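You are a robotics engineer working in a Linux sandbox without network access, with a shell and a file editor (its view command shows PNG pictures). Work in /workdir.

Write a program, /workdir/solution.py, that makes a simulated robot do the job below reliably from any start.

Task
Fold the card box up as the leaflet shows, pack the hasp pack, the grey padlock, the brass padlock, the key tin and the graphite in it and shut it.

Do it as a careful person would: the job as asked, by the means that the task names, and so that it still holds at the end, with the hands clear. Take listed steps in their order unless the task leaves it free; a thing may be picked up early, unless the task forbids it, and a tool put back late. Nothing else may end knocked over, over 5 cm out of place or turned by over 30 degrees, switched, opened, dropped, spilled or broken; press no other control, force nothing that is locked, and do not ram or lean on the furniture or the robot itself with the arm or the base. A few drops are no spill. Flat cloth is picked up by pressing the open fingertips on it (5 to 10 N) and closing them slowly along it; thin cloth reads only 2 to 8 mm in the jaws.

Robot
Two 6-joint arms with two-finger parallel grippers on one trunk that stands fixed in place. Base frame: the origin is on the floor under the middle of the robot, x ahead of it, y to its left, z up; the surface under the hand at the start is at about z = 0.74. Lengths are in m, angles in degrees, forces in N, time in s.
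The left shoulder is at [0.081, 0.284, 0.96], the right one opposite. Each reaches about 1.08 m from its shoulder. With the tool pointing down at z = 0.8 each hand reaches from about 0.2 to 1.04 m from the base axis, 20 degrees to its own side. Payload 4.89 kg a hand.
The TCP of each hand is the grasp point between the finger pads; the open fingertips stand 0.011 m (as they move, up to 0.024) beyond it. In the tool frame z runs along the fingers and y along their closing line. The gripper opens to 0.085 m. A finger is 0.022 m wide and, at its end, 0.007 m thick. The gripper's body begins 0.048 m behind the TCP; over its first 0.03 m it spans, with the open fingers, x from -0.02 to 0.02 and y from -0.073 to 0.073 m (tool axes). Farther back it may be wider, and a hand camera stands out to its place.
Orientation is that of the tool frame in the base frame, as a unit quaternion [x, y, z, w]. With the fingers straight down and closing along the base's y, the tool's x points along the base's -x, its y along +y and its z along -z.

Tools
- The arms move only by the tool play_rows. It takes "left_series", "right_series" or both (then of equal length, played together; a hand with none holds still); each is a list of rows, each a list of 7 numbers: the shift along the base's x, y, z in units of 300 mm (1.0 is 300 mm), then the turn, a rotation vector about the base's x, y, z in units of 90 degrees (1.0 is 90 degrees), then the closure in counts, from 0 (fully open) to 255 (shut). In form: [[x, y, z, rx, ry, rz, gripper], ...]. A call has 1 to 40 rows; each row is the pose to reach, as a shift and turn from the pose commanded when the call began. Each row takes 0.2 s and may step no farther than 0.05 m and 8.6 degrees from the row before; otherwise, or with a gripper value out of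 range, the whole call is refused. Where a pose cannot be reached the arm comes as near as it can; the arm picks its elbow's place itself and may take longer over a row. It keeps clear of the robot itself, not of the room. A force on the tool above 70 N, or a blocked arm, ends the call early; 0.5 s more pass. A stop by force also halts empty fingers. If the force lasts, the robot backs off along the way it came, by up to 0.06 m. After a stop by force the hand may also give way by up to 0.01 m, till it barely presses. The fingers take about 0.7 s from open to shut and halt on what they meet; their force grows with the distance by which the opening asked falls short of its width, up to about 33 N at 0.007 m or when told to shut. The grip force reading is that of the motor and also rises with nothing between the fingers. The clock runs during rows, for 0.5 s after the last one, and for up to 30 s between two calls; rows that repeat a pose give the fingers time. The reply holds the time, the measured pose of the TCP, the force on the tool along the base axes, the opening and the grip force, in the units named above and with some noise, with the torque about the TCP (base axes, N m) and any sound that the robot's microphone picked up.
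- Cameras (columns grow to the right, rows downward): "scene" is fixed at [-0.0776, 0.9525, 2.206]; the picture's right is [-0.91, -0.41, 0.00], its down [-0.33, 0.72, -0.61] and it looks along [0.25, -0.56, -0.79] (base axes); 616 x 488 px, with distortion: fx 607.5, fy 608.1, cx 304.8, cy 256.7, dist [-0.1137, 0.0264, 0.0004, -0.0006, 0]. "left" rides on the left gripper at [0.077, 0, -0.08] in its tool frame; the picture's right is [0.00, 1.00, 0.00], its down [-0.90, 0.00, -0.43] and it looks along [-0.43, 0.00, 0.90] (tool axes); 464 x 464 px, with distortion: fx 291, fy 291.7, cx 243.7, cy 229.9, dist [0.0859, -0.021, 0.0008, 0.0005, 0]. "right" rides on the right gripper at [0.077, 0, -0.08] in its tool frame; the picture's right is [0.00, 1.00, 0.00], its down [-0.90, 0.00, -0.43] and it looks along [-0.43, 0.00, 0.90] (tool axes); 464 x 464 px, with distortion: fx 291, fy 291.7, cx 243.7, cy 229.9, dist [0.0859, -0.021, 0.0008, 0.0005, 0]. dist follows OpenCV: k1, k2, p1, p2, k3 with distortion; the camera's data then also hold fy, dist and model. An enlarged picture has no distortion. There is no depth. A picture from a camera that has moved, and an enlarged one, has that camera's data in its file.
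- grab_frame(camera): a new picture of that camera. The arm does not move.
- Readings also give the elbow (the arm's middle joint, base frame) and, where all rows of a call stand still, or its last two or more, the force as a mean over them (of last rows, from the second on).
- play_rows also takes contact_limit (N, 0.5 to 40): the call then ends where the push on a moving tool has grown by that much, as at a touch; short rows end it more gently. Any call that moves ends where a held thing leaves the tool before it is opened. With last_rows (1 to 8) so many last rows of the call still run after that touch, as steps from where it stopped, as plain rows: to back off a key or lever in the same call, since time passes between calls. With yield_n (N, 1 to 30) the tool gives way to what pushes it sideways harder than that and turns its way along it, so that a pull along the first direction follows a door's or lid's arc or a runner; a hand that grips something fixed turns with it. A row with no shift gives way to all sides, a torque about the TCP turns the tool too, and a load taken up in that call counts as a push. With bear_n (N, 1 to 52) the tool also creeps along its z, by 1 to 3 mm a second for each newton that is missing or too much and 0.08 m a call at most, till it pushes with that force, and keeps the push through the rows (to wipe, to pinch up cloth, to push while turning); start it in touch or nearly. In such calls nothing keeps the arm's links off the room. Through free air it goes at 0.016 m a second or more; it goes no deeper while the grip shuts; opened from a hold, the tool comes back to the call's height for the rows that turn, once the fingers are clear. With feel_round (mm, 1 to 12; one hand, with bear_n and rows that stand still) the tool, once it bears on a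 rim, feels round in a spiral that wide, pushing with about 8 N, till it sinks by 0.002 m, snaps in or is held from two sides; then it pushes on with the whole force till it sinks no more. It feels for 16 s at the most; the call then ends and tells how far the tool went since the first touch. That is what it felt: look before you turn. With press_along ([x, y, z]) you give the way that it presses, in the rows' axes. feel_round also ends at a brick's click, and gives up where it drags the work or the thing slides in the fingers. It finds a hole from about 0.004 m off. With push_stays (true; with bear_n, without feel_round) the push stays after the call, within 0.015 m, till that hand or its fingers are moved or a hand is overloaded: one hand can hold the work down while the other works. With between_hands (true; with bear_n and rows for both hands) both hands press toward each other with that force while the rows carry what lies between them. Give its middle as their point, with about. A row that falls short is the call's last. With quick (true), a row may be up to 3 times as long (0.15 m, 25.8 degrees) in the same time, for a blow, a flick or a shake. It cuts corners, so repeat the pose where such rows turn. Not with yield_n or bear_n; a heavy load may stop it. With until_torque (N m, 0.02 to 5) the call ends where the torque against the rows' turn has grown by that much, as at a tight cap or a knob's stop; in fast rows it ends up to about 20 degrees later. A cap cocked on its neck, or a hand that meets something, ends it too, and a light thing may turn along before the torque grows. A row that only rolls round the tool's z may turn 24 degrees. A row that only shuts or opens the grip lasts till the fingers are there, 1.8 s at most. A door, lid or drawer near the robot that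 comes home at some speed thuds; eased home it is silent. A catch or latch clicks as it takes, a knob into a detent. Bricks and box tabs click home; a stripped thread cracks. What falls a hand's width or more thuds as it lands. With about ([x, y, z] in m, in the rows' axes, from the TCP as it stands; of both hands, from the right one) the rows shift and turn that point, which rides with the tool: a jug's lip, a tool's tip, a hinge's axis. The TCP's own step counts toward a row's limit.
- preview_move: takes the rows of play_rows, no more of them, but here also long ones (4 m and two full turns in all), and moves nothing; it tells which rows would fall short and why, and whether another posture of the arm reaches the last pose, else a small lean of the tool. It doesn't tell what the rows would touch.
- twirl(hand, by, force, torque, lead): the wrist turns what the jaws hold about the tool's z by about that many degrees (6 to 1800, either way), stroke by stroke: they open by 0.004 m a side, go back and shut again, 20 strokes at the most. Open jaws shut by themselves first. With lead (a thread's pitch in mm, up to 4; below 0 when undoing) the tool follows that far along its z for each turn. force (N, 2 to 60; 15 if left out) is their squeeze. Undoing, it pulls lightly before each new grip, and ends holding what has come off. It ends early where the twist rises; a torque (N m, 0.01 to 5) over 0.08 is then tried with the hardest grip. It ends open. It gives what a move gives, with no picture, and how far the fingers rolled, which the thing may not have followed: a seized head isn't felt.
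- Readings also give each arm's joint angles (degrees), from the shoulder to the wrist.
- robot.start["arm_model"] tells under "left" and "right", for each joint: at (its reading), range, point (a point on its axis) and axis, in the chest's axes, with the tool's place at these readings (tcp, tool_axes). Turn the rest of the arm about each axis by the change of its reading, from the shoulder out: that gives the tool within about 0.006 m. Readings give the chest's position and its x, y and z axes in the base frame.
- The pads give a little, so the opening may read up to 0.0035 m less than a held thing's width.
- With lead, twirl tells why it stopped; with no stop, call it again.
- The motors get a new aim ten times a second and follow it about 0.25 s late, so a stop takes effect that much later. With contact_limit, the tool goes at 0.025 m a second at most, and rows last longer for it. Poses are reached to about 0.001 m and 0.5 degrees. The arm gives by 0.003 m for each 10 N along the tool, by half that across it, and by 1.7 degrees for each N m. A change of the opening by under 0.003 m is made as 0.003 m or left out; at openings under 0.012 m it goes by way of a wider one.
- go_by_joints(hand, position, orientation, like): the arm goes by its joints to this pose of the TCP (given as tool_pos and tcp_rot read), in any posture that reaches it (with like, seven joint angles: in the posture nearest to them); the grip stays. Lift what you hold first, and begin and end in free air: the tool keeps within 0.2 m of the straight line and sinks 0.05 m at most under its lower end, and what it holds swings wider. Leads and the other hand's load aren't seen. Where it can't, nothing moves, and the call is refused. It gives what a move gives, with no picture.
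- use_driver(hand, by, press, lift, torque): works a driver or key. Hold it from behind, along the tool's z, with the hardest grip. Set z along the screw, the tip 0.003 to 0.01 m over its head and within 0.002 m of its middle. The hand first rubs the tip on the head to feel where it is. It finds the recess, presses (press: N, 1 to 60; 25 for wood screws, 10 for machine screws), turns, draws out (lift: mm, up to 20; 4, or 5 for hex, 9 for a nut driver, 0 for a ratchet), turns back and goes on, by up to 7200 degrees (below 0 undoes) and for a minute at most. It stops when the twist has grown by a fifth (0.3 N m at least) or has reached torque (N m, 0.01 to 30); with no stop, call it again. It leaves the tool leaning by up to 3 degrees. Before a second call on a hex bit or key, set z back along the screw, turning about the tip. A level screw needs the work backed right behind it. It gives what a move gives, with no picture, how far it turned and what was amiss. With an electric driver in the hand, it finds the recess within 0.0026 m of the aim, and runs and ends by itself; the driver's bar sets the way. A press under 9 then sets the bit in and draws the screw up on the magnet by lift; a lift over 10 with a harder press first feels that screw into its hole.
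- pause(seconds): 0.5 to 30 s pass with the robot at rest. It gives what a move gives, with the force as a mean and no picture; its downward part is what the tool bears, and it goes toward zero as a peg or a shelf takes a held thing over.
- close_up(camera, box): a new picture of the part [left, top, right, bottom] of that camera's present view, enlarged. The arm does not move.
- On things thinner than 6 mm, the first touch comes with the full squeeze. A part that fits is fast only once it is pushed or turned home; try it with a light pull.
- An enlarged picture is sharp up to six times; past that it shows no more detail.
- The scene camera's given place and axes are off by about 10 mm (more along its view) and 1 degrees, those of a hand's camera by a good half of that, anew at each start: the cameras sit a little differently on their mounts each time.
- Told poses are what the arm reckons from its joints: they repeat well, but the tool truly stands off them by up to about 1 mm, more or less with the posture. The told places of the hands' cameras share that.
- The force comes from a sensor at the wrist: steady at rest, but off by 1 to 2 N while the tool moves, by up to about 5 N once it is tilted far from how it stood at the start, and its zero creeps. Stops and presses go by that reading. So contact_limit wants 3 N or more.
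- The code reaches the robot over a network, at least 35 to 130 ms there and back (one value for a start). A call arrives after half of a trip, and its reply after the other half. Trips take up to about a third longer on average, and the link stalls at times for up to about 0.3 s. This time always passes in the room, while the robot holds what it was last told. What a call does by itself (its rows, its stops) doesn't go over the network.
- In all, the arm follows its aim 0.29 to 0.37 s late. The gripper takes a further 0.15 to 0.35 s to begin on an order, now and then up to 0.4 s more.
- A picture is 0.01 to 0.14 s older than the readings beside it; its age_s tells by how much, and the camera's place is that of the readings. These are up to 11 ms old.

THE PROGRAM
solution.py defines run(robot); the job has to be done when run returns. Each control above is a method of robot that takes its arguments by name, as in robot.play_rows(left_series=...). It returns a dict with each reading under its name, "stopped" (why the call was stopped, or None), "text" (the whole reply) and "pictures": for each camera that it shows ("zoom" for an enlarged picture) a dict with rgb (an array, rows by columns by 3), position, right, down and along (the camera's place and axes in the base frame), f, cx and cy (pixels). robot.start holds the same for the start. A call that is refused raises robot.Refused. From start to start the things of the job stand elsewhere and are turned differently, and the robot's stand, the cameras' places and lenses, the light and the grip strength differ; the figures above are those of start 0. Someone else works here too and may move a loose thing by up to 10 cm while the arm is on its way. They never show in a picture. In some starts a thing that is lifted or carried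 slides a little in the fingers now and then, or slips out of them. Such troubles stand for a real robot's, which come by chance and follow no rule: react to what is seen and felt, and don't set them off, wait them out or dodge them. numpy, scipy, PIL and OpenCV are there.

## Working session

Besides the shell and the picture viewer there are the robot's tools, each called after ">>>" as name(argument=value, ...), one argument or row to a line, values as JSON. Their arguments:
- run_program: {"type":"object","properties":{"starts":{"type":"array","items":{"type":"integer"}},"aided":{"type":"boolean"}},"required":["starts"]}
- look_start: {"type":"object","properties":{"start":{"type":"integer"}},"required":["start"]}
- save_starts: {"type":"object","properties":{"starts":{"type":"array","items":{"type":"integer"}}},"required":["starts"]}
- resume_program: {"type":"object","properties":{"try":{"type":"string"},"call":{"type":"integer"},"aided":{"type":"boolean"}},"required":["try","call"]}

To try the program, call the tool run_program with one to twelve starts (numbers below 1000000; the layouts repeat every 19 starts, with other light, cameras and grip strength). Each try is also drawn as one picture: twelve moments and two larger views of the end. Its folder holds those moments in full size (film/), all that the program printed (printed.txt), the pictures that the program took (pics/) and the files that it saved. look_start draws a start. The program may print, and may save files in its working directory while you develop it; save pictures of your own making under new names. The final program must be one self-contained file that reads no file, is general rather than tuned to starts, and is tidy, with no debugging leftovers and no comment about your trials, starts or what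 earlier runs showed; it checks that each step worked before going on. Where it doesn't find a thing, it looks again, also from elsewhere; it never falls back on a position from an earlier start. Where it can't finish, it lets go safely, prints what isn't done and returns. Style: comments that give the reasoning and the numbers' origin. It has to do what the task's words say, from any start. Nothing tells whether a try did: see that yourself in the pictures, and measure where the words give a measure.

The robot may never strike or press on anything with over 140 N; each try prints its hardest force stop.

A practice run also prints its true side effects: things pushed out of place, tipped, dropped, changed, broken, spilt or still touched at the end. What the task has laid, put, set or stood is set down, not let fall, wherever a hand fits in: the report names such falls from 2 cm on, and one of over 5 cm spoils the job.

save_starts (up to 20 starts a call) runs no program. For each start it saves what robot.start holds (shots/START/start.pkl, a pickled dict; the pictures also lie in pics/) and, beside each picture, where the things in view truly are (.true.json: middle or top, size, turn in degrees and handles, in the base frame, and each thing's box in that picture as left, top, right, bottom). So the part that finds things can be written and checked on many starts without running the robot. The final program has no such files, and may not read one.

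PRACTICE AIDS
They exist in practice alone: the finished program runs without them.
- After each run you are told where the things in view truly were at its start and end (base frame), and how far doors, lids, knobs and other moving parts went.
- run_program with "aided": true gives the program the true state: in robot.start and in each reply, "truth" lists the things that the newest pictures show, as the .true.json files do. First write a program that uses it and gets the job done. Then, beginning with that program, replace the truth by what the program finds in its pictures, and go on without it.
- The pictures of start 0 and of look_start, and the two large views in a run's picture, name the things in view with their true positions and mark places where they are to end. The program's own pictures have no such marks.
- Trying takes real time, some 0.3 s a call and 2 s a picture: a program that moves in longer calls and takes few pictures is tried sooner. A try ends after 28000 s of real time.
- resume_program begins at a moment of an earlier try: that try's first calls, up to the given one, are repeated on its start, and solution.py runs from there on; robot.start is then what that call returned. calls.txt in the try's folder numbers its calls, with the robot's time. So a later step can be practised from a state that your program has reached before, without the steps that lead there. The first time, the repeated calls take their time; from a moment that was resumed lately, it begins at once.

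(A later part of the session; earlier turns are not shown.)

```bash
cd /workdir && cat src/f_work.py
```

```text
class Worker:
    """Seeing and getting about: what every step of the job needs."""

    def __init__(self, robot):
        self.robot, self.rig = robot, Rig(robot)
        self.cameras = {hand: Camera() for hand in HANDS}
        self.box = self.room = self.front = self.back = None
        self.bent = {}      # the creases' angles as they are believed to be

    def top(self):
        return max(panel[..., 2].max() for panel in folded(self.bent).values())

    @staticmethod
    def over(pose, height):
        return pose.moved(UP * max(0, TABLE + height - pose.tip[2]))

    def travel(self, goals, height=None):
        """Up, across and down to the goals: together where there is room, else in turn or round each other."""
        height = max(self.top() + 35, 70) if height is None else height
        best, most = None, 0
        for level, aside, order in itertools.product((height, max(height, 300)), (0, 70, 150), (None, HANDS, HANDS[::-1])):
            out = {h: np.array([0, aside if h == "left" else -aside, 0]) for h in goals}
            up = {h: self.over(self.rig.aim[h], level) for h in goals}
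            down = {h: [self.over(goal, level), goal] for h, goal in goals.items()}
            stages = [{h: [up[h]] + down[h] for h in goals}]
            if aside:
                stages = [{h: [up[h], up[h].moved(out[h])] for h in goals},
                          {h: [down[h][0].moved(out[h])] for h in goals}, down]
            if order:
                if len(goals) == 1:
                    continue
                stages = [{h: ways[h]} for ways in stages for h in order]
            try:
                rooms = self.rig.clearance(stages)
            except Trouble:
                continue
            if min(rooms) > most:
                best, most = stages, min(rooms) + 2
            # No way can have more room than there is at its ends.
            if min(rooms) > max(min(20, rooms[0] - 3, rooms[-1] - 3), 0):
                break
        if best is None:
            raise Trouble("no free way was found for the arms")
        for ways in best:
            self.rig.go(ways, rest=1)
        for hand in goals:
            self.rig.settle(hand)

    def stand_clear(self):
        """Lets go of any card, draws the fingers back the way they point and lifts both hands."""
        for hand in HANDS:
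            aim = self.rig.aim[hand]
            if aim.tip[2] < TABLE + 250:
                loose = aim.moved(gap=min(self.rig.opening(hand) + 12, 85))
                drawn = loose.moved(-aim.R[:, 2] * 60)
                for way in ([loose, loose], [drawn, self.over(drawn, 260)]):
                    with contextlib.suppress(Trouble):
                        self.rig.move({hand: way}, step=20, rest=1)
                self.rig.settle(hand)

    @staticmethod
    def eye(spot, height, side=(-1, 0, 0), tilt=20):
        """The open hand's pose that has its camera `height` over `spot`, on that side of the fingers. The
        camera squints at them by 25 degrees, so with a tilt of 20 it looks nearly straight down."""
        R = axes(np.sin(np.radians(tilt)) * np.array(side) - np.cos(np.radians(tilt)) * UP, np.array(side))
        return Pose(np.array([*spot[:2], TABLE + height]) - R @ (77, 0, -80), R, 85)

    def snap(self, hand):
        return View(self.robot.grab_frame(camera=hand)["pictures"][hand], self.cameras[hand], self.rig.opening(hand))

    def views_from(self, goals, height=None):
        self.travel(goals, height)
        return [self.snap(hand) for hand in goals]

    def overview(self, shift):
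        """From 470 mm up the two cameras take in all of the table that the arms can work on."""
        return self.views_from({"right": self.eye((520 + shift, -260 - shift), 470),
                                "left": self.eye((520 + shift, 170 + shift), 470)}, 300)

    def survey(self):
        """Finds the blank, learns the cameras' errors from it and maps the table."""
        views = [View(self.robot.start["pictures"][hand], self.cameras[hand]) for hand in HANDS]
        for shift in (0, -90, 90):
            views = self.overview(shift) + views
            rough = search_box(views[:2], Frame(500, -150, 0), {}, 180)
            self.box = Frame(*rough.origin[:2], rough.heading)
            self.front, self.back = HANDS[::-1] if self.box.mirrored else HANDS
            # A mount's error turns with the hand and the blank does not, so rolled views tell them apart;
            # a low view tells the mount's shift from its tilt.
            close = []
            for away, height, side, tilt in ((230, 410, 1, 0), (110, 410, -1, 20), (170, 200, -1, 20)):
                goals = {hand: self.eye(self.box.point((0, -77 + e * away, 0)), height, self.box.vector((0, e * side, 0)), tilt)
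                         for hand, e in ((self.front, 1), (self.back, -1))}
                try:
                    close += self.views_from(goals, 290)
                except Trouble:
                    for hand in HANDS:
                        with contextlib.suppress(Trouble):
                            self.travel(self.both({hand: goals[hand]}), 290)
                            close.append(self.snap(hand))
            close += self.views_from(self.look_poses(), 285)
            self.box, _, agree, share = fit_box(views[:2] + close, self.box, {}, calibrate=True)
            log("   survey", agree, round(share, 2), len(close), *[c.mount for c in self.cameras.values()])  # dev
            if share < 0.7 or agree < 400:
                for camera in self.cameras.values():
                    camera.mount[:] = 0
                continue
            for camera in self.cameras.values():
                camera.gains *= np.mean([view.cast(self.box) for view in close if view.camera is camera], 0)
            views = [View(view.picture, view.camera) for view in views + close]
            with contextlib.suppress(Trouble):
                self.room = Room(views)
                self.rig.obstacles.append(lambda balls: (self.room.from_leaflet(balls[:, :3]) - balls[:, 3]).min())
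                self.compare()  # dev
                return
        raise Trouble("the blank, the leaflet or the board was not found")

    def look_poses(self, shift=0, over=(30, -250)):
        """One camera over the box's floor and one over its lid. At that height an arm reaches 730 mm;
        a camera that stays short looks ahead instead, so that the fingers do not hide the far side."""
        poses = {}
        for hand, y in zip((self.front, self.back), over):
            spot = self.box.point((20 + shift, y, 0))[:2]
            out = spot - self.rig.arms[hand].base
            short = out * max(0, 1 - 730 / np.linalg.norm(out))
            poses[hand] = self.eye(spot - short, 400 - shift, tilt=17 - np.degrees((short[0] - shift) / 400))
        return poses

    def aside(self, hand):
        """A pose out of the other hand's way, from which the camera still sees the box."""
        return self.eye(self.box.origin + (0, 300 if hand == "left" else -300, 0), 400)

    def both(self, poses):
        return {hand: poses.get(hand) or self.aside(hand) for hand in HANDS}

    def make_out(self, views, loose=()):
        """Finds the box in the views, and the angles of the creases `loose`. Tells whether it did."""
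        # A back wall that has once been folded lifts the lid a little. The outline cannot tell an ear's angle.
        restless = ["back wall"] * ("back wall" in self.bent)
        fitted = list(dict.fromkeys(name for name in (*loose, *restless) if not name.endswith("ear")))
        fits = []
        for search in (False, True):
            box = search_box(views, self.box, self.bent, 45) if search else self.box
            box, bent, agree, share = fit_box(views, box, self.bent, restless)
            if loose:
                for name in loose * min(len(loose), 2):
                    bent[name] = scan_crease(views, box, bent, name)
                box, bent, agree, share = fit_box(views, box, bent, fitted)
            fits.append((agree, share, box, bent))
            if share > 0.85:
                break
        agree, share, box, bent = max(fits, key=lambda fit: fit[0])
        log("   look", [(a, round(s, 2)) for a, s, *_ in fits], {name: round(bent[name]) for name in (*loose, *restless)})  # dev
        if agree < 50 or share < 0.6:
            return False
        self.box, self.bent = box, bent
        self.compare()  # dev
        return True

    def look(self, *loose):
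        """Looks at the box from above, if need be from other places too."""
        for shift in (0, -60, 50):
            with contextlib.suppress(Trouble):
                if self.make_out(self.views_from(self.look_poses(shift)), loose):
                    return
        if not self.make_out(self.overview(0), loose):
            raise Trouble("the box was not found")

    def in_place(self):
        """Whether the box is still where it was seen, judged from where the hands are."""
        return unmoved([self.snap(hand) for hand in HANDS], self.box, self.bent)

    def arrive(self, goals, *later):
        """Brings the hands to poses at the box, with room for the poses that come `later`. The box may be moved
        while they are on their way, so they stop just over it for a glance, and look afresh if that leaves a doubt."""
        planned, still = self.box, False
        for doubts in range(5):
            if len(goals) == 2:
                self.make_room([{**goals, **change} for change in ({}, *later)], planned)
            poses = {hand: self.box.adopt(pose, planned) for hand, pose in goals.items()}
            self.travel(self.both({hand: self.over(pose, max(self.top() + 22, 45)) for hand, pose in poses.items()}))
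            if still or self.in_place():
                return self.rig.go({hand: [pose] for hand, pose in poses.items()}, step=5, contact_limit=10)
            before = self.box
            self.look()
            still = doubts and self.box.near(before, 3)
        raise Trouble("the box does not stay in its place")

    def hand_for(self, side):
        """The hand that works a flap on this side, and which way along the box's y its arm is. The left arm
        cannot reach all of the far side, and the near side lies too close to the right arm's base."""
        hand = "right" if side == "far" else "left"
        return hand, 1 if hand == self.front else -1

    def pinch(self, side, box, gap=34, height=25):
        hand, d = self.hand_for(side)
        return {hand: box.pose((SIDES[side] * 102.5, 0, height), (0, d), gap=gap)}

    def handles(self, box):
        """The sides that stand and that a hand could pinch, if the box were at this place."""
        return [side for side in SIDES if self.bent.get(f"{side} side", 0) > 70 and self.bent.get("lid", 0) < 30
                and self.rig.room_for(self.both(self.pinch(side, box))) > 4]

    def best_place(self, stances, planned):
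        """The place that best suits the stances, which are given for the box at the place `planned`, and a side
        to slide it there by. None if it had better stay."""
        room, now, handles = self.room, self.box, self.handles(self.box)
        rim = rim_points(folded(self.bent))[0][0, ::3]
        balls = np.vstack([pose.balls() for stance in stances for pose in stance.values()])
        middles, radii = planned.local(balls[:, :3]), balls[:, 3]
        low = [(hand, planned.local(pose.tip)) for stance in stances for hand, pose in stance.items()
               if pose.tip[2] < TABLE + 12]

        def free(box):
            return min(room.from_leaflet(box.point(rim)).min() - 6, room.from_board(box.point(rim)).min())

        def lack(box):
            """The mm that are missing between things, or between the table's edge and what has to be on it."""
            hands, standing = box.point(middles), box.point([tip for _, tip in low] + [(-101, 89, 0), (-101, -89, 0)])
            return np.maximum([12 - free(box), 15 - room.on_table(standing).min(),
                               *(10 - (gap(hands) - radii).min() for gap in (room.from_leaflet, room.from_board))], 0).sum()

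        def squeeze(box):
            """The same for the arms, down at the box and over it."""
            return max(0, *(9 - self.rig.room_for(self.both({hand: box.adopt(pose, planned).moved(UP * up)
                                                             for hand, pose in stance.items()}))
                            for stance in stances for up in (0, 70)))

        def off(box):
            """Squarely before the robot, and a little to the right, both arms reach every part. A hard touch
            nearer than 345 mm to its base can set an arm shaking."""
            near = [345 - np.linalg.norm(box.point(tip)[:2] - self.rig.arms[hand].base) for hand, tip in low]
            return np.abs(box.point((0, -77, 0))[:2] - (500, -235)) @ (0.3, 0.15) + 90 * abs(box.axes[1, 0]) + max([0] + near)

        # Each mm that is missing costs 10, and a slide has to gain 40.
        best, limit = None, 10 * (lack(now) + squeeze(now)) + off(now) - 40
        if not handles or limit < 10:
            return None
        square = np.degrees(np.angle(np.exp(1j * (np.pi / (-2 if now.mirrored else 2) - now.heading))))
        places = [now.moved(x - now.origin[0], y - now.origin[1], square + degrees)
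                  for x in range(400, 581, 10) for y in range(-380, -19, 20) for degrees in range(-20, 21, 4)]
        for cost, place in sorted(((10 * lack(place) + off(place), place) for place in places), key=lambda pair: pair[0]):
            if cost >= limit:
                break
            if min(map(free, now.way_to(place))) >= min(free(now) - 1, 5):
                cost += 10 * squeeze(place)
                sides = cost < limit and [side for side in self.handles(place) if side in handles]
                if sides:
                    best, limit = (place, sides[0]), cost
        log("   goal", best and (best[0].origin[:2], round(np.degrees(best[0].heading)), best[1], (best[0].origin - now.origin)[:2]), "lack", round(lack(now)), round(squeeze(now)), round(off(now)), "->", round(limit))  # dev
        return best

    def make_room(self, stances, planned):
        """Slides the box, by a pinch on a side, if the hands would be short of room or reach where it is."""
        for _ in range(3):
            choice = self.best_place(stances, planned)
            if choice is None:
                return
            goal, side = choice
            hand = self.hand_for(side)[0]
            self.arrive(self.pinch(side, self.box))
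            self.rig.go({hand: [self.pinch(side, self.box, 0)[hand]]}, rest=1)
            self.rig.go({hand: [self.pinch(side, box, 0, 25.5)[hand] for box in self.box.way_to(goal)]}, step=15, rest=1)
            self.box = goal
            self.rig.go({hand: [self.pinch(side, goal)[hand]]}, rest=2)
            self.look()
            if self.box.near(goal, 6):
                return

    def touch_step(self, hand, pose):
        """The mm a row at which to meet the table. Near its base an arm takes a touch badly above 4 mm a second."""
        return 0.8 if np.linalg.norm(pose.p[:2] - self.rig.arms[hand].base) < 345 else 2

    def press(self, hand, pose, newtons):
        """Goes to the pose, creeps down until the hand bears with this force, and keeps it up."""
        self.rig.go({hand: [pose]}, rest=2, bear_n=newtons, press_along=[0, 0, -1], push_stays=True)
        self.rig.settle(hand)

    def hold(self, hand, against=(0, 0), newtons=45):
        """Presses the card to the table and keeps pressing. With a friction of 0.4, 45 N stand up to a
        push of 15 N; the hand also leans 7 N into the push that is to come from `against`."""
        aim = self.rig.aim[hand]
        down = aim.moved(-UP * (aim.tip[2] - TABLE + 2))
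        self.rig.go({hand: [down]}, step=self.touch_step(hand, down))
        self.press(hand, down, newtons)
        # Sideways the arm gives 1 mm for every 3 N.
        excess = self.rig.force(hand) * (1, 1, 0) + 7 * self.box.vector([*against, 0])
        self.press(hand, self.rig.aim[hand].moved(excess / 3), newtons)
        log("   hold", self.box.axes @ self.rig.force(hand), self.box.local(self.rig.measured(hand).tip))  # dev
        for _ in range(4):
            if self.rig.force(hand)[2] > 0.7 * newtons:
                return
            self.press(hand, self.rig.aim[hand], newtons)
        raise Trouble("the card is not held down")

    def release(self, hand):
        self.rig.go({hand: [self.rig.aim[hand].moved(UP * 25)]}, step=13, rest=1)
        self.rig.settle(hand)

    def repeat(self, act, done, tries=4):
        """Does `act` until `done` says that it has worked."""
        for attempt in range(tries):
            try:
                act(attempt)
            except Trouble as trouble:
                print("Starting the step again:", trouble)
                self.stand_clear()
            if done():
                return
        raise Trouble(f"it did not work in {tries} attempts")
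```

```bash
cd /workdir && cat src/g_fold.py
```

```text
def sweep(a, b, step):
    """Angles from a to b degrees, in radians."""
    return np.radians(np.linspace(a, b, int(abs(b - a) / step) + 2))


class Folder(Worker):
    """The folds of the leaflet. A crease keeps about 0.6 of the angle that it is bent to, if it is held
    there for some seconds, so each flap is bent far past its place while the other hand holds the card down.

    Flaps are worked with the back of a shut finger, because open fingers curl in under a push. That back is
    5.7 mm off the tool's axis at the tip and steps out to 12.7 mm at 6.5 mm above it."""
    PAD, STEP = 5.7, (12.7, 6.5)

    def flap_poses(self, hinge, out, camera):
        """Gives poses of the shut hand by how far out from the hinge, and how high, its tip is."""
        def at(outward, height):
            return self.box.pose([*(np.array(hinge) + np.array(out) * outward), height], camera)
        return at

    def pry(self, hand, at, length, start, newtons=16, easing=(15, 50)):
        """Lifts a flap that lies at `start` degrees. The finger stands on the table and pushes the edge with
        15 N, so that friction carries it up along its arc. Gives how far out of place the edge was felt."""
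        rig, start = self.rig, start if start > 7 else 0
        out, zero = unit(at(1, 0).p - at(0, 0).p), rig.force(hand)
        span, rise = length * ray(np.radians(start))
        rig.go({hand: [at(length + 9, 3)]}, step=4)
        rig.go({hand: [at(length + 9, -1.5)]}, step=1, rest=1)
        table = -1.5 + max(0.3 * (rig.force(hand) - zero)[2], 0.5)      # the arm gives 0.3 mm a newton
        log("   table", round(table, 1), self.box.axes @ (rig.force(hand) - zero))  # dev
        reach = span - newtons / 2
        for _ in range(3):
            rig.go({hand: [at(self.PAD + reach, table - 0.5)]}, step=4)
            push = (rig.force(hand) - zero) @ out
            slid = (rig.measured(hand).p - at(self.PAD, 0).p) @ out + 1.5 - span
            log("   push", round(push, 1), round(reach, 1), "slid", round(slid, 1), self.box.axes @ rig.force(hand))  # dev
            if push > newtons - 2:
                break
            reach -= min(4, (newtons - push) / 1.7)      # finger and arm together give 1 mm for 1.7 N
        if push < 8 and not start:
            raise Trouble("the flap's edge was not felt")
        way = []
        for a in sweep(start + 3, 82, 6):
            # From 15 degrees on the flap needs ever less of the push, and the tip moves down its face.
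            short = np.interp(np.degrees(a), easing, [span + slid - reach, 3])
            sink = np.interp(np.degrees(a), [10, 50], [0, 5])
            way.append(at(self.PAD + slid + (length - short) * np.cos(a) + 1.5 * np.sin(a),
                          table + (length - 1) * np.sin(a) - sink - rise))
        rig.go({hand: way}, step=8)
        self.show("pried", hand)  # dev
        rig.go({hand: [at(length * 0.6, length - 4), at(length + 8, length - 6), at(length + 12, 8)]}, step=12)
        return 0 if start else slid

    def crease(self, hand, at, length, slid, peak, seconds):
        """Pushes a flap that stands at 25 degrees or more over to `peak`, holds it and lets it come back."""
        def pushing(a):
            if a < np.pi / 2:
                return at(*(length * ray(a) + (slid + 13.5, -15)))
            # Past the upright the finger's lowest corner bears on the flap, 11 mm from its edge.
            normal = ray(a - np.pi / 2)
            corner = min([(-self.PAD, 0), (-self.STEP[0], self.STEP[1])], key=lambda c: normal @ c)
            return at(*((slid, CARD / 2) + (length - 11) * ray(a) + CARD / 2 * normal - corner))

        self.rig.go({hand: [pushing(a) for a in sweep(30, peak, 10)]}, step=12, rest=1)
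        self.rig.wait(seconds)
        self.show("peak", hand)  # dev
        self.rig.go({hand: [pushing(a) for a in sweep(peak, 75, 15)] + [at(length * 0.5 + 18, length + 12)]}, step=12)

    def fold(self, name, hand, along, camera, holding, peak, least):
        """Folds a flap, with the finger `along` its crease, until it stays at `least` degrees."""
        _, hinge, out, outline = PANELS[name]
        length = np.max(np.subtract(outline, hinge) @ out)
        at = self.flap_poses(hinge + along * np.abs(out)[::-1], out, camera)
        holder = HANDS[hand == "left"]

        def act(attempt):
            angle = self.bent.get(name, 0)
            self.arrive({hand: at(length + 9, 10), holder: self.box.pose(*holding)},
                        {hand: at(length + 12, 0)}, {hand: at(-25, 25)})
            self.hold(holder, out)
            slid = self.pry(hand, at, length, angle) if angle < 25 else 0
            self.bent[name] = 0.58 * peak
            self.crease(hand, at, length, slid, peak + 5 * (angle > least - 20), 10)
            self.release(holder)

        def done():
            self.look(name)
            return self.bent[name] >= least

        self.repeat(act, done)

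    def side(self, side):
        s, (hand, d) = SIDES[side], self.hand_for(side)
        # The floor stops the ears, and with them the side, at about 150 degrees.
        self.fold(f"{side} side", hand, 35 * d, (0, d), ((-38 * s, -50 * d, 10), (0, -d), (0, -18 * d), 50), 156, 76)
        self.bent.update({f"{side} {end} ear": -12 for end in ("front", "back")})

    def sides(self):
        """The side with more room goes first. It is then a handle to bring the blank to a better place."""
        room = {"far": self.room.from_leaflet(self.box.point((180, 35 * self.hand_for("far")[1], 5))),
                "near": self.room.on_table(self.box.point((-160, 35 * self.hand_for("near")[1], 0))) - 15}
        log("   side room", room)  # dev
        first, second = sorted(SIDES, key=room.get, reverse=True)
        try:
            self.side(first)
        except Trouble:
            first, second = second, first
            self.side(first)
        self.side(second)

    def ears(self, end):
        """The inner finger's back sweeps each ear in, while the outer finger passes outside the side wall.
        The jaws then narrow, so that the pad keeps the wall up while the ear is bent on to 155 degrees."""
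        e = 1 if end == "front" else -1
        hand, holder = (self.front, self.back)[::e]
        names = {f"{side} {end} ear": s for side, s in SIDES.items()}

        def jaws(s, inner, outer, y, z=16, lean=0):
            return self.box.pose((s * (inner + outer) / 2, e * y, z), (0, e), (s * lean, 0), outer - inner)

        def fold_in(name, s):
            # Folding the side has splayed the ear, by up to 30 degrees.
            outside = np.abs(folded({**self.bent, name: -30})[name][..., 0]).max() + self.STEP[0]
            self.arrive({hand: jaws(s, outside, outside, 126),
                         holder: self.box.pose((0, -60 if e > 0 else 35, 10), (0, -e), (0, -20 * e), 60)},
                        {hand: jaws(s, 64, 116, 72)})
            self.hold(holder)
            # Leaning outward, the finger meets the ear low down. A push high up would tip the side
            # in instead, and the ear would jam on the card under it.
            self.rig.go({hand: [jaws(s, *a) for a in ((100, 118, 132, 10, 6), (75, 118, 122, 10, 6))]}, step=12, rest=2)
            self.show("ear mid", hand)  # dev
            self.rig.go({hand: [jaws(s, *a) for a in ((66, 118, 104, 13, 3), (64, 116, 72))]}, step=12)
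            self.rig.go({hand: [jaws(s, 77, 104, 66)]}, rest=3)
            self.rig.go({hand: [jaws(s, 77, 104, 48)]}, step=8, rest=1)
            self.show("ear peak", hand)  # dev
            self.rig.go({hand: [jaws(s, *a) for a in ((77, 104, 70), (66, 116, 76), (66, 116, 104), (66, 116, 112, 75))]}, step=14)
            self.bent[name] = 83
            self.release(holder)

        def act(attempt):
            for name, s in names.items():
                if self.bent[name] < 65:
                    fold_in(name, s)

        def done():
            self.look(*names)
            return all(self.bent[name] >= 65 for name in names)

        self.repeat(act, done)

    def front_wall(self):
        """Raises the front wall by its free end and rolls that over the ears until its tabs click in."""
        hand, rig = self.front, self.rig
        at = self.flap_poses((0, 141.3), (0, 1), (-1, 0))
        creases = ("front wall", "wall top", "inner wall")

        def jaws(inner, outer):
            """The pose with the two fingertips at these (y, z)."""
            (y, z), across = np.add(inner, outer) / 2, np.subtract(outer, inner)
            lean = -np.degrees(np.arctan2(across[1], across[0]))
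            return self.box.pose((-45, y, z), (-1, 0), (0, lean), np.linalg.norm(across))

        def touch(wall, top, total):
            """Where a fingertip bears on the inner wall, for these angles of the wall, its top and all three."""
            wall, top, total = np.radians([wall, wall + top, total])
            hinge = np.array([89, CARD / 2]) + 48.9 * ray(wall) + 6.8 * ray(top)
            if total < np.radians(95):
                return hinge + 48 * ray(total) + (13.5, -15)
            normal = ray(total - np.pi / 2)
            corner = min([(0, 0), (-self.PAD, 0), (-self.STEP[0], self.STEP[1])], key=lambda c: normal @ c)
            return hinge + 35 * ray(total) + CARD / 2 * normal - corner

        def push_over():
            # Each crease takes a share of the bend by its leverage; the shut fingers follow that shape.
            way = [touch(*a) for a in ((0, 10, 40), (3, 15, 60), (10, 20, 78), (20, 22, 94), (35, 23, 115),
                                       (55, 24, 140), (70, 22, 162))]
            rig.go({hand: [jaws(p, p) for p in [(205, 16)] + way]}, step=7, rest=5)
            # The inner finger keeps the end down while the outer one opens out, well round the wall. The jaws
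            # follow up to 0.75 s later than the arm, so they get a head start and the arm goes slowly.
            tip = way[-1] - (4, 0)
            rig.go({hand: [jaws(tip, tip + (12, -1))]}, step=2, rest=2)
            rig.go({hand: [jaws(tip, (140, 62))]}, step=2.5, rest=2)
            rig.go({hand: [jaws(tip, outer) for outer in ((138, 30), (118, 30), (102.9, 38))]}, step=4, rest=2)

        def roll_in():
            way = [jaws(touch(90, top, total), (91, z)) for top, total, z in
                   ((22, 182, 36), (22, 197, 32), (22, 215, 28), (25, 232, 24), (32, 247, 20), (45, 260, 17))]
            rig.go({hand: way + [jaws((79.5, 16), (90.5, 16))]}, step=3, rest=3)
            self.bent.update(zip(creases, (90, 92, 88)))
            self.show("rolled", hand)  # dev

        def lock():
            # The pinch leaves the tabs 4 mm above their slots. The other hand presses the wall's top,
            # and they snap in as the pinch eases.
            def top(z):
                return self.box.pose((63, 84, z), (0, -1), (14, -22))

            self.travel({self.back: top(66)}, 75)
            rig.go({self.back: [top(46)]}, step=3, rest=1)
            for newtons in (40, 46, 52):
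                rig.go({hand: [rig.aim[hand].moved(gap=0)]}, rest=2)
                self.press(self.back, rig.aim[self.back], newtons)
                rig.go({hand: [rig.aim[hand].moved(gap=11)]}, rest=2)
                self.show(f"press {newtons} clicks {rig.clicks} {self.box.local(rig.measured(self.back).tip)}", hand)  # dev
                if rig.clicks:
                    break

        def act(attempt):
            wall, _, inner = (self.bent.get(name, 0) for name in creases)
            holding = {self.back: self.box.pose((0, -60, 10), (0, -1), (0, -12), 60)}
            rolled = wall + inner > 75
            if rolled and wall < 40:
                # The inner wall has taken all of the bend, so the wall is raised by its own edge.
                edge = self.flap_poses((0, 89), (0, 1), (-1, 0))
                self.arrive({hand: edge(66, 10), **holding})
                self.hold(self.back, (0, 1))
                self.crease(hand, edge, 53, self.pry(hand, edge, 57, wall) if wall < 25 else 0, 89, 10)
                self.release(self.back)
                return
            if wall >= 80:
                # It is wedged in place, but its tabs are not home.
                self.arrive({hand: jaws((64, 16), (98, 16))})
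                rig.go({hand: [jaws((79.5, 16), (90.5, 16))]}, step=3, rest=2)
            else:
                # A wall that has been rolled before leans half open, and is taken between the fingers.
                outer = np.array([102 + 49 * np.cos(np.radians(wall)), 28])
                self.arrive({hand: jaws(outer + (-66, 50), outer) if rolled else at(61, 10), **holding},
                            {hand: at(64, 0)}, {hand: jaws((72, 67), (138, 30))}, {hand: jaws((56, 60), (91, 36))})
                self.hold(self.back, (0, 1))
                zero = rig.force(hand)
                if rolled:
                    rig.go({hand: [jaws((56, 72), (102.9, 38))]}, step=4, rest=1)
                else:
                    # Whichever crease yields first takes all of the bend. A hard push makes it the outermost.
                    if inner < 25:
                        self.pry(hand, at, 52, inner, 23, (45, 82))
                    push_over()
                roll_in()
                # The doubled wall pushes back with 12 N or more, one that has got away with 3 N.
                missed = np.linalg.norm(rig.force(hand) - zero) < 6
                self.release(self.back)
            if wall >= 80 or not missed:
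                lock()
            rig.go({hand: [rig.aim[hand].moved(gap=30)]}, rest=3)
            rig.go({hand: [jaws((70, 90), (100, 90))]}, step=10)
            self.release(self.back)

        def done():
            self.bent.update(zip(creases, (90, 92, 88)))
            self.look("front wall")
            if self.bent["front wall"] < 80:
                self.bent.update({"wall top": 10, "inner wall": 90})
                self.look("front wall", "inner wall")
                return False
            return rig.clicks

        rig.clicks = 0
        self.repeat(act, done, 6)
        self.bent["front wall"] = 90
        self.bent.update({f"{side} {name}": 89 for side in SIDES for name in ("side", "front ear")})

    def tuck(self):
        """The tuck is the handle to raise the back wall by. It is left at about 67 degrees: from there a
        finger can steer it into the box, where it then bears on the front wall and keeps the lid shut."""
        self.fold("tuck", self.back, 0, (-1, 0), ((0, -175, 10), (0, 1), (0, 20), 60), 112, 55)

    def back_wall(self, end):
        """Swings the back wall upright by the tuck and brings it back to `end` degrees."""
        hand, rig = self.back, self.rig

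        def held(wall, lag=0.25, gap=0, depth=18):
            """The pinch on the tuck. The hand turns by the share `lag` less than the wall does."""
            tuck = self.bent["tuck"] - wall * lag
            a = np.radians(tuck)
            tip = lid_point(wall, 0, 168.6 + depth * np.cos(a), depth * np.sin(a)) - (20, 0, 0)
            return self.box.pose(tip, (-1, 0), (0, wall + tuck - 90), gap)

        def swing(a, b, lag):
            return {hand: [held(wall, lag) for wall in np.degrees(sweep(a, b, 10))]}

        def act(attempt):
            start = self.bent.get("back wall", 0)
            self.arrive({hand: held(start, 0, 36, 50), self.front: self.box.pose((0, -10, 16), (0, -1), (0, 35), 60)},
                        {hand: held(0, 0)}, {hand: held(80, 0.45)})
            self.hold(self.front, newtons=15)
            # The lid's crease takes some of the bend, so the wall is upright at 98 degrees. An arm that
            # has to reach across the box gets less far, and only with its hand steeper.
            peak, lag = next((option for option in ((98, 0.25), (95, 0.35), (88, 0.45), (80, 0.45))
                              if rig.can([swing(start, *option)])), (70, 0.45))
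            rig.go({hand: [held(start, 0, 36)]}, step=15)
            rig.go({hand: [held(start, 0)]}, rest=1)
            rig.go(swing(start, peak, lag), step=20, rest=1, carrying=True)
            self.show(f"raised {peak}", hand)  # dev
            raised.append(attempt)
            if end:
                rig.wait(6 + 10 * attempt)
            rig.go(swing(peak, end + 20, lag), step=20)
            rig.go({hand: [held(end, 0)]}, step=20, rest=0 if end else 15)
            rig.go({hand: [held(end, 0, 40)]}, rest=2)
            rig.go({hand: [held(end, 0, 40, 80)]})
            self.bent["back wall"] = end
            self.release(self.front)

        def done():
            self.look("back wall")
            return raised and (self.bent["back wall"] > 22 if end else self.bent["back wall"] < 20)

        raised = []
        self.repeat(act, done)

    def wings(self):
        """The wings have to stand square or a little more, or they meet the sides when the lid comes down."""
        for side, s in SIDES.items():
            hand, d = self.hand_for(side)
            self.fold(f"{side} wing", hand, -235 + 30 * d, (0, d),
                      ((-25 * s, -232 - 53 * d, 10), (0, -d), (0, -20 * d), 50), 164, 86)
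```

```bash
cd /workdir && cat src/a_kin.py src/b_rig.py src/c_box.py
```

```text
import contextlib
import itertools
import re

import numpy as np
import cv2
from scipy.optimize import least_squares
from scipy.spatial import ConvexHull
from scipy.spatial.transform import Rotation

HANDS = ("left", "right")
UP = np.array([0.0, 0.0, 1.0])
TABLE = 740.0


class Trouble(Exception):
    """A step did not work out and cannot be mended."""


def unit(v):
    v = np.asarray(v, float)
    return v / np.linalg.norm(v)


def ray(angle):
    return np.array([np.cos(angle), np.sin(angle)])


def turn(rotvec):
    return cv2.Rodrigues(np.asarray(rotvec, float))[0]


def rotvec(matrix):
    return Rotation.from_matrix(matrix).as_rotvec()


def axes(fingers, camera):
    """Tool axes (columns) with z along `fingers` and the hand camera on the side `camera`."""
    z = unit(fingers)
    x = unit(camera - z * np.dot(camera, z))
    return np.column_stack([x, np.cross(z, x), z])


def tip_reach(gap):
    """How far the fingertips stand beyond the TCP: they swing on a 57.5 mm link,
    from the stated 11 mm when open to 24 mm when shut."""
    return np.sqrt(57.5 ** 2 - (gap / 2 - 5.5) ** 2) - 33.0


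def chain(a, b, radius, count):
    return np.column_stack([np.linspace(a, b, count), np.full(count, radius)])


def gripper_balls(gap):
    """Balls (x, y, z, radius; tool frame) that cover the gripper, its camera and its cable box."""
    tip, share = tip_reach(gap), gap / 85
    parts = [chain((0, 0, -190), (0, 0, -85), 42, 5), chain((45, 0, -115), (80, 0, -101), 25, 3),
             chain((-40, 0, -103), (-40, 0, -103), 27, 1)]
    for side in (-1, 1):
        knuckle = (0, side * (gap / 2 + 21), tip - 51)
        parts += [chain((0, side * (gap / 2 + 3), tip - 10), (0, side * (gap / 2 + 3), tip - 40), 11, 3),
                  chain(knuckle, (0, side * (53 + 8 * share), -64 - 24 * share), 14, 4),
                  chain((0, side * (gap / 2 + 6), tip - 52), (0, side * 13, -78), 19, 3)]
    return np.vstack(parts)


class Arm:
    """Kinematics of one arm, from the model that the robot tells at the start."""
    USED = [0, 1, 3, 4, 5, 6]

    def __init__(self, model, chest):
        self.zero = np.radians(model["at"])[self.USED]
        self.range = np.radians(model["range"])[self.USED]
        self.points = np.array(model["point"])[self.USED] * 1000 + chest
        self.base = self.points[0, :2]
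        self.axes = np.array([unit(a) for a in np.array(model["axis"])[self.USED]])
        self.tcp = np.array(model["tcp"]) * 1000 + chest
        self.tool = Rotation.from_matrix(np.array(model["tool_axes"]).T).as_matrix()

    def forward(self, q):
        R, t, points, dirs = np.eye(3), np.zeros(3), [], []
        for point, axis, change in zip(self.points, self.axes, q - self.zero):
            points.append(R @ point + t)
            dirs.append(R @ axis)
            R = R @ turn(axis * change)
            t = points[-1] - R @ point
        return R @ self.tcp + t, R @ self.tool, np.array(points), np.array(dirs)

    def solve(self, p, R, q):
        """Joint angles next to q that give the pose, or None."""
        for _ in range(40):
            at, tool, points, dirs = self.forward(q)
            error = np.r_[(p - at) / 300, cv2.Rodrigues(R @ tool.T)[0].ravel()]
            if np.abs(error).max() < 1e-3:
                return q
            J = np.hstack([np.cross(dirs, at - points) / 300, dirs]).T
            step = np.linalg.solve(J.T @ J + 1e-4 * np.eye(6), J.T @ error)
            q = q + step * min(1, 0.4 / np.abs(step).max())
        return None

    def within(self, q, spare=0):
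        """Whether all joints are off their stops, and by `spare` degrees more. The elbow has to stay well short
        of straight, and the robot stops it 4 degrees early when it folds."""
        low, high = np.radians([np.add([3, 3, 10 + 10 * spare, 3, 3, 3], spare), np.add([3, 3, 4.5, 3, 3, 3], spare)])
        return bool(np.all(q > self.range[:, 0] + low) and np.all(q < self.range[:, 1] - high))

    def balls(self, q, gap):
        """Balls (x, y, z, radius; base frame) that cover the arm and its gripper. Those of the upper arm
        take in the 16 mm that the robot keeps free round it."""
        at, tool, (_, shoulder, elbow, wrist1, wrist2, _), dirs = self.forward(q)
        inward = unit(wrist2 - wrist1)
        upper = elbow + inward * np.dot(shoulder - elbow, inward)
        wrist3 = at - tool[:, 2] * 242
        return np.vstack([chain(shoulder, upper, 76, 8), chain(upper, elbow, 76, 3), chain(elbow, wrist1, 42, 12),
                          chain(wrist1 - inward * 20, wrist2, 42, 5),
                          chain(wrist2 + unit(wrist2 - wrist3) * 25, wrist3, 42, 5),
                          chain(wrist3 - tool[:, 2] * 28, wrist3 + tool[:, 2] * 30, 42, 3), Pose(at, tool, gap).balls()])


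def ball_gap(a, b):
    return (np.linalg.norm(a[:, None, :3] - b[None, :, :3], axis=2) - a[:, None, 3] - b[None, :, 3]).min()


class Pose:
    """TCP position (mm, base frame), tool axes and jaw opening (mm)."""

    def __init__(self, p, R, gap):
        self.p, self.R, self.gap = np.asarray(p, float), R, gap

    @property
    def tip(self):
        return self.p + self.R[:, 2] * tip_reach(self.gap)

    def moved(self, shift=(0, 0, 0), gap=None):
        return Pose(self.p + shift, self.R, self.gap if gap is None else gap)

    def balls(self):
        balls = gripper_balls(self.gap)
        return np.column_stack([balls[:, :3] @ self.R.T + self.p, balls[:, 3]])


class Rig:
    """Both arms, driven by absolute poses instead of rows."""
    ROW_TURN = np.radians(8.3)      # just under the 8.6 degrees that a row may turn

    def __init__(self, robot):
        self.robot, self.reply = robot, robot.start
        chest = np.array(robot.start["chest position"]) * 1000
        self.arms = {h: Arm(robot.start["arm_model"][h], chest) for h in HANDS}
        self.aim = {h: self.measured(h) for h in HANDS}
        self.obstacles, self.clicks = [], 0

    def measured(self, hand):
        return Pose(np.array(self.reply[hand + "_tool_pos"]) * 1000,
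                    Rotation.from_quat(self.reply[hand + "_tcp_rot"]).as_matrix(), min(self.opening(hand), 85))

    def opening(self, hand):
        return self.reply[hand + "_finger_gap"] * 1000

    def force(self, hand):
        return np.array(self.reply.get(hand + "_mean force", self.reply[hand + "_contact_force"]), float)

    def joints(self, hand):
        return np.radians(self.reply[hand + "_joint angles"])[Arm.USED]

    def settle(self, hand):
        """Take the measured pose as the aim, after the robot has chosen the aim itself."""
        self.aim[hand] = self.measured(hand).moved(gap=self.aim[hand].gap)

    def line(self, hand, a, b, q, step):
        """Rows from pose a to pose b and their joint angles. The wrist rolls whichever way round
        its last joint allows."""
        arm = self.arms[hand]
        across = np.cross(a.R[:, 2], b.R[:, 2])
        swing = across / max(np.linalg.norm(across), 1e-9) * np.arccos(np.clip(a.R[:, 2] @ b.R[:, 2], -1, 1))
        short = rotvec((turn(swing) @ a.R).T @ b.R)[2]
        for roll in (short, short - np.copysign(2 * np.pi, short)):
            count = max(np.linalg.norm(b.p - a.p) / step, np.hypot(np.linalg.norm(swing), roll) / self.ROW_TURN)
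            count = max(1, int(np.ceil(count - 1e-6)))
            poses, angles, now = [], [], q
            for t in np.arange(1, count + 1) / count:
                pose = Pose(a.p + (b.p - a.p) * t, turn(swing * t) @ a.R @ turn(UP * roll * t),
                            a.gap + (b.gap - a.gap) * t)
                now = arm.solve(pose.p, pose.R, now)
                if now is None or not arm.within(now):
                    break
                poses.append(pose)
                angles.append(now)
            else:
                return poses, angles
        raise Trouble(f"the {hand} arm cannot reach {np.round(b.p)}")

    def plan(self, ways, step, state):
        """Rows (pose and joint angles) for the hands in `ways`, from `state`; all equally many."""
        rows = {}
        for hand, way in ways.items():
            rows[hand] = [state[hand]]
            for goal in way:
                pose, q = rows[hand][-1]
                rows[hand] += zip(*self.line(hand, pose, goal, q, step))
        count = max(map(len, rows.values()))
        return {h: (r + r[-1:] * (count - len(r)))[1:] for h, r in rows.items()}

    def state(self):
        return {h: (self.aim[h], self.joints(h)) for h in HANDS}

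    def clearance(self, stages, step=45):
        """Row by row, the room (mm) between the arms, or an arm and an obstacle, if these moves were made in turn."""
        state, rooms = self.state(), []
        for ways in stages:
            for row in zip(*[[(h, r) for r in rows] for h, rows in self.plan(ways, step, state).items()]):
                state.update(row)
                balls = {h: self.arms[h].balls(q, pose.gap) for h, (pose, q) in state.items()}
                rooms.append(min([ball_gap(*balls.values())] + [room(balls[h]) for room in self.obstacles for h in ways]))
        return rooms

    def room_for(self, poses):
        """The same for one pose of each hand; -50 if an arm cannot take its pose with something to spare."""
        balls = []
        for hand, pose in poses.items():
            arm = self.arms[hand]
            q = arm.solve(pose.p, pose.R, self.joints(hand))
            if q is None or not arm.within(np.r_[q[:5], np.angle(np.exp(1j * q[5]))], 1.5):
                return -50
            balls.append(arm.balls(q, pose.gap))
        return min(ball_gap(*balls), *(room(part) for room in self.obstacles for part in balls))

    def can(self, stages):
        with contextlib.suppress(Trouble):
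            return min(self.clearance(stages)) > 5
        return False

    def move(self, ways, step=45, rest=0, carrying=False, **options):
        """Run each hand along its list of poses, `step` mm a row, then stand for `rest` rows.
        Gives the robot's reason if it stopped early."""
        room = min(self.clearance([ways], step))
        if room < 6: log("   !! room", round(room))  # dev
        if room < 0:
            raise Trouble("there is no room for the arms")
        rows = {h: [pose for pose, _ in r + r[-1:] * rest] for h, r in self.plan(ways, step, self.state()).items()}
        count = max(map(len, rows.values()))
        first = 0
        while first < count:
            last = min(first + 40, count)
            # A call ends before it has turned a hand by half a turn, where a rotation vector flips.
            while any(np.linalg.norm(rotvec(pose.R @ self.aim[h].R.T)) > 2.9
                      for h in rows for pose in rows[h][first:last]):
                last -= 1
            series = {h + "_series": [self.row(h, pose) for pose in rows[h][first:last]] for h in rows}
            self.reply = self.robot.play_rows(**series, **options)
            self.clicks += str(self.reply.get("heard")).count("click")
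            self.aim.update({h: rows[h][last - 1] for h in rows})
            stop = self.reply["stopped"] or self.shortfall(rows)
            if stop:
                for h in rows:
                    self.settle(h)
                if carrying or "left the tool" not in stop:
                    return stop
                # Card that springs out of the fingers is no loss: go on with the row that was cut short.
                last = first + int(re.search(r"row (\d+)", stop).group(1)) - 1
                for h in rows:
                    rows[h].insert(last, rows[h][max(last - 1, 0)])
                count += 1
            first = last
        return None

    def shortfall(self, hands):
        """An arm that cannot reach a pose is not stopped; only the reply's text tells of it."""
        for hand in hands:
            if f"{hand} hand out of reach" in self.reply["text"]:
                log("   !! short", hand, self.measured(hand).p - self.aim[hand].p, re.findall(r"out of reach.*", self.reply["text"])[0][45:150])  # dev
                if np.linalg.norm(self.measured(hand).p - self.aim[hand].p) > 3:
                    return f"the {hand} arm fell short"
        return None

    def go(self, ways, **options):
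        """A move that has no reason to stop early."""
        stop = self.move(ways, **options)
        if stop:
            raise Trouble(stop)

    def wait(self, seconds):
        self.reply = self.robot.pause(seconds=seconds)

    def row(self, hand, pose):
        aim = self.aim[hand]
        return [*map(float, (pose.p - aim.p) / 300), *map(float, rotvec(pose.R @ aim.R.T) / (np.pi / 2)),
                int(round(np.clip(255 * (1 - pose.gap / 85), 0, 255)))]


def band(*rows):
    """An outline that is symmetric in x, from its (half width, y) rows."""
    return [(x, y) for x, y in rows] + [(-x, y) for x, y in rows[::-1]]


# The flat blank, measured in the box's frame. For each panel: the panel that it hangs on, a point on its
# crease, the way out from that crease, and its outline. The card is 3 mm thick and bends about its middle.
CARD = 3.0
PANELS = {
    "floor": (None, (0, 0), (0, 1), band((101.3, -89), (101.3, 89))),
    "front wall": ("floor", (0, 89), (0, 1), band((102.5, 89), (102.5, 137.9))),
    "wall top": ("front wall", (0, 137.9), (0, 1), band((100, 137.9), (99.6, 144.7))),
    "inner wall": ("wall top", (0, 144.7), (0, 1), band((99.6, 144.7), (96.5, 193))),
    "back wall": ("floor", (0, -89), (0, -1), band((102.5, -138.4), (102.5, -89))),
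    "lid": ("back wall", (0, -138.4), (0, -1), band((97.5, -307), (97.5, -138.4))),
    "tuck": ("lid", (0, -307), (0, -1), band((80.5, -348), (92.5, -307))),
}
SIDES = {"far": 1, "near": -1}
PANELS.update({
    f"{side} {name}": (parent.format(side), np.multiply(point, (s, 1)), np.multiply(out, (s, 1)),
                       np.multiply(outline, (s, 1)))
    for side, s in SIDES.items() for name, parent, point, out, outline in (
        ("side", "floor", (101.3, 0), (1, 0), [(101.3, -86), (150.8, -86), (150.8, 86), (101.3, 86)]),
        ("front ear", "{} side", (0, 86), (0, 1), [(104, 86), (149, 86), (149, 125), (139, 146), (104, 146)]),
        ("back ear", "{} side", (0, -86), (0, -1), [(104, -86), (149, -86), (149, -123), (139, -143), (104, -143)]),
        ("wing", "lid", (97.5, 0), (1, 0), [(97.5, -144.5), (108, -148), (120, -159.5), (130, -173.5),
                                            (138.3, -191), (138.3, -285), (97.5, -301)]))})


def folded(angles):
    """Each panel's corners (face, corner, xyz) in the box's frame, with the creases at these angles."""
    moves, corners = {None: (np.eye(3), np.zeros(3))}, {}
    for name, (parent, point, out, outline) in PANELS.items():
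        R, t = moves[parent]
        pivot = np.array([*point, CARD / 2])
        bent = R @ turn(np.array([out[1], -out[0], 0]) * np.radians(angles.get(name, 0)))
        moves[name] = bent, R @ pivot + t - bent @ pivot
        flat = np.array([[(x, y, z) for x, y in outline] for z in (0, CARD)])
        corners[name] = flat @ bent.T + moves[name][1]
    return corners


def lid_point(wall, lid, along, inward=0):
    """The point `along` the lid from its crease and `inward` off it, with the two creases at these angles."""
    wall, total = np.radians([wall, wall + lid])
    out, z = 49.4 * ray(wall) + along * ray(total) + inward * ray(total + np.pi / 2)
    return np.array([0, -89 - out, CARD / 2 + z])


class Frame:
    """The box's own frame: origin on the table under the middle of its floor, y toward the front wall
    and x toward the side that is farther from the robot. The blank is symmetric in x, so a blank that
    lies turned round simply gets a mirrored frame."""

    def __init__(self, x, y, heading, mirrored=None):
        self.origin, self.heading = np.array([x, y, TABLE]), heading
        front = np.array([*ray(heading), 0])
        self.mirrored = bool(front[1] < 0) if mirrored is None else mirrored
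        self.axes = np.array([np.cross(front, UP) * (-1 if self.mirrored else 1), front, UP])

    def moved(self, dx, dy, degrees):
        return Frame(*(self.origin[:2] + (dx, dy)), self.heading + np.radians(degrees), self.mirrored)

    def way_to(self, goal):
        move = np.r_[(goal.origin - self.origin)[:2], np.degrees(np.angle(np.exp(1j * (goal.heading - self.heading))))]
        return [self.moved(*move * share) for share in np.linspace(0, 1, 7)]

    def near(self, other, distance):
        """Whether both ends of the blank are within this distance of where they are in the other frame."""
        ends = [(0, 150, 0), (0, -300, 0)]
        return np.linalg.norm(self.point(ends) - other.point(ends), axis=1).max() < distance

    def point(self, p):
        return self.origin + np.asarray(p, float) @ self.axes

    def vector(self, v):
        return np.asarray(v, float) @ self.axes

    def local(self, p):
        return (np.asarray(p, float) - self.origin) @ self.axes.T

    def adopt(self, pose, old):
        """The pose that stands to this frame as `pose` does to the frame `old`."""
        return Pose(self.point(old.local(pose.p)), turn(UP * (self.heading - old.heading)) @ pose.R, pose.gap)

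    def pose(self, tip, camera, lean=(0, 0), gap=0):
        """The pose with the middle of the fingertips at `tip`, the hand leaning toward x and y by
        `lean` (degrees) and its camera on the side `camera`."""
        fingers = -self.vector([*np.tan(np.radians(lean)), 1])
        R = axes(fingers, self.vector([*camera, 0]))
        return Pose(self.point(tip) - R[:, 2] * tip_reach(gap), R, gap)
```

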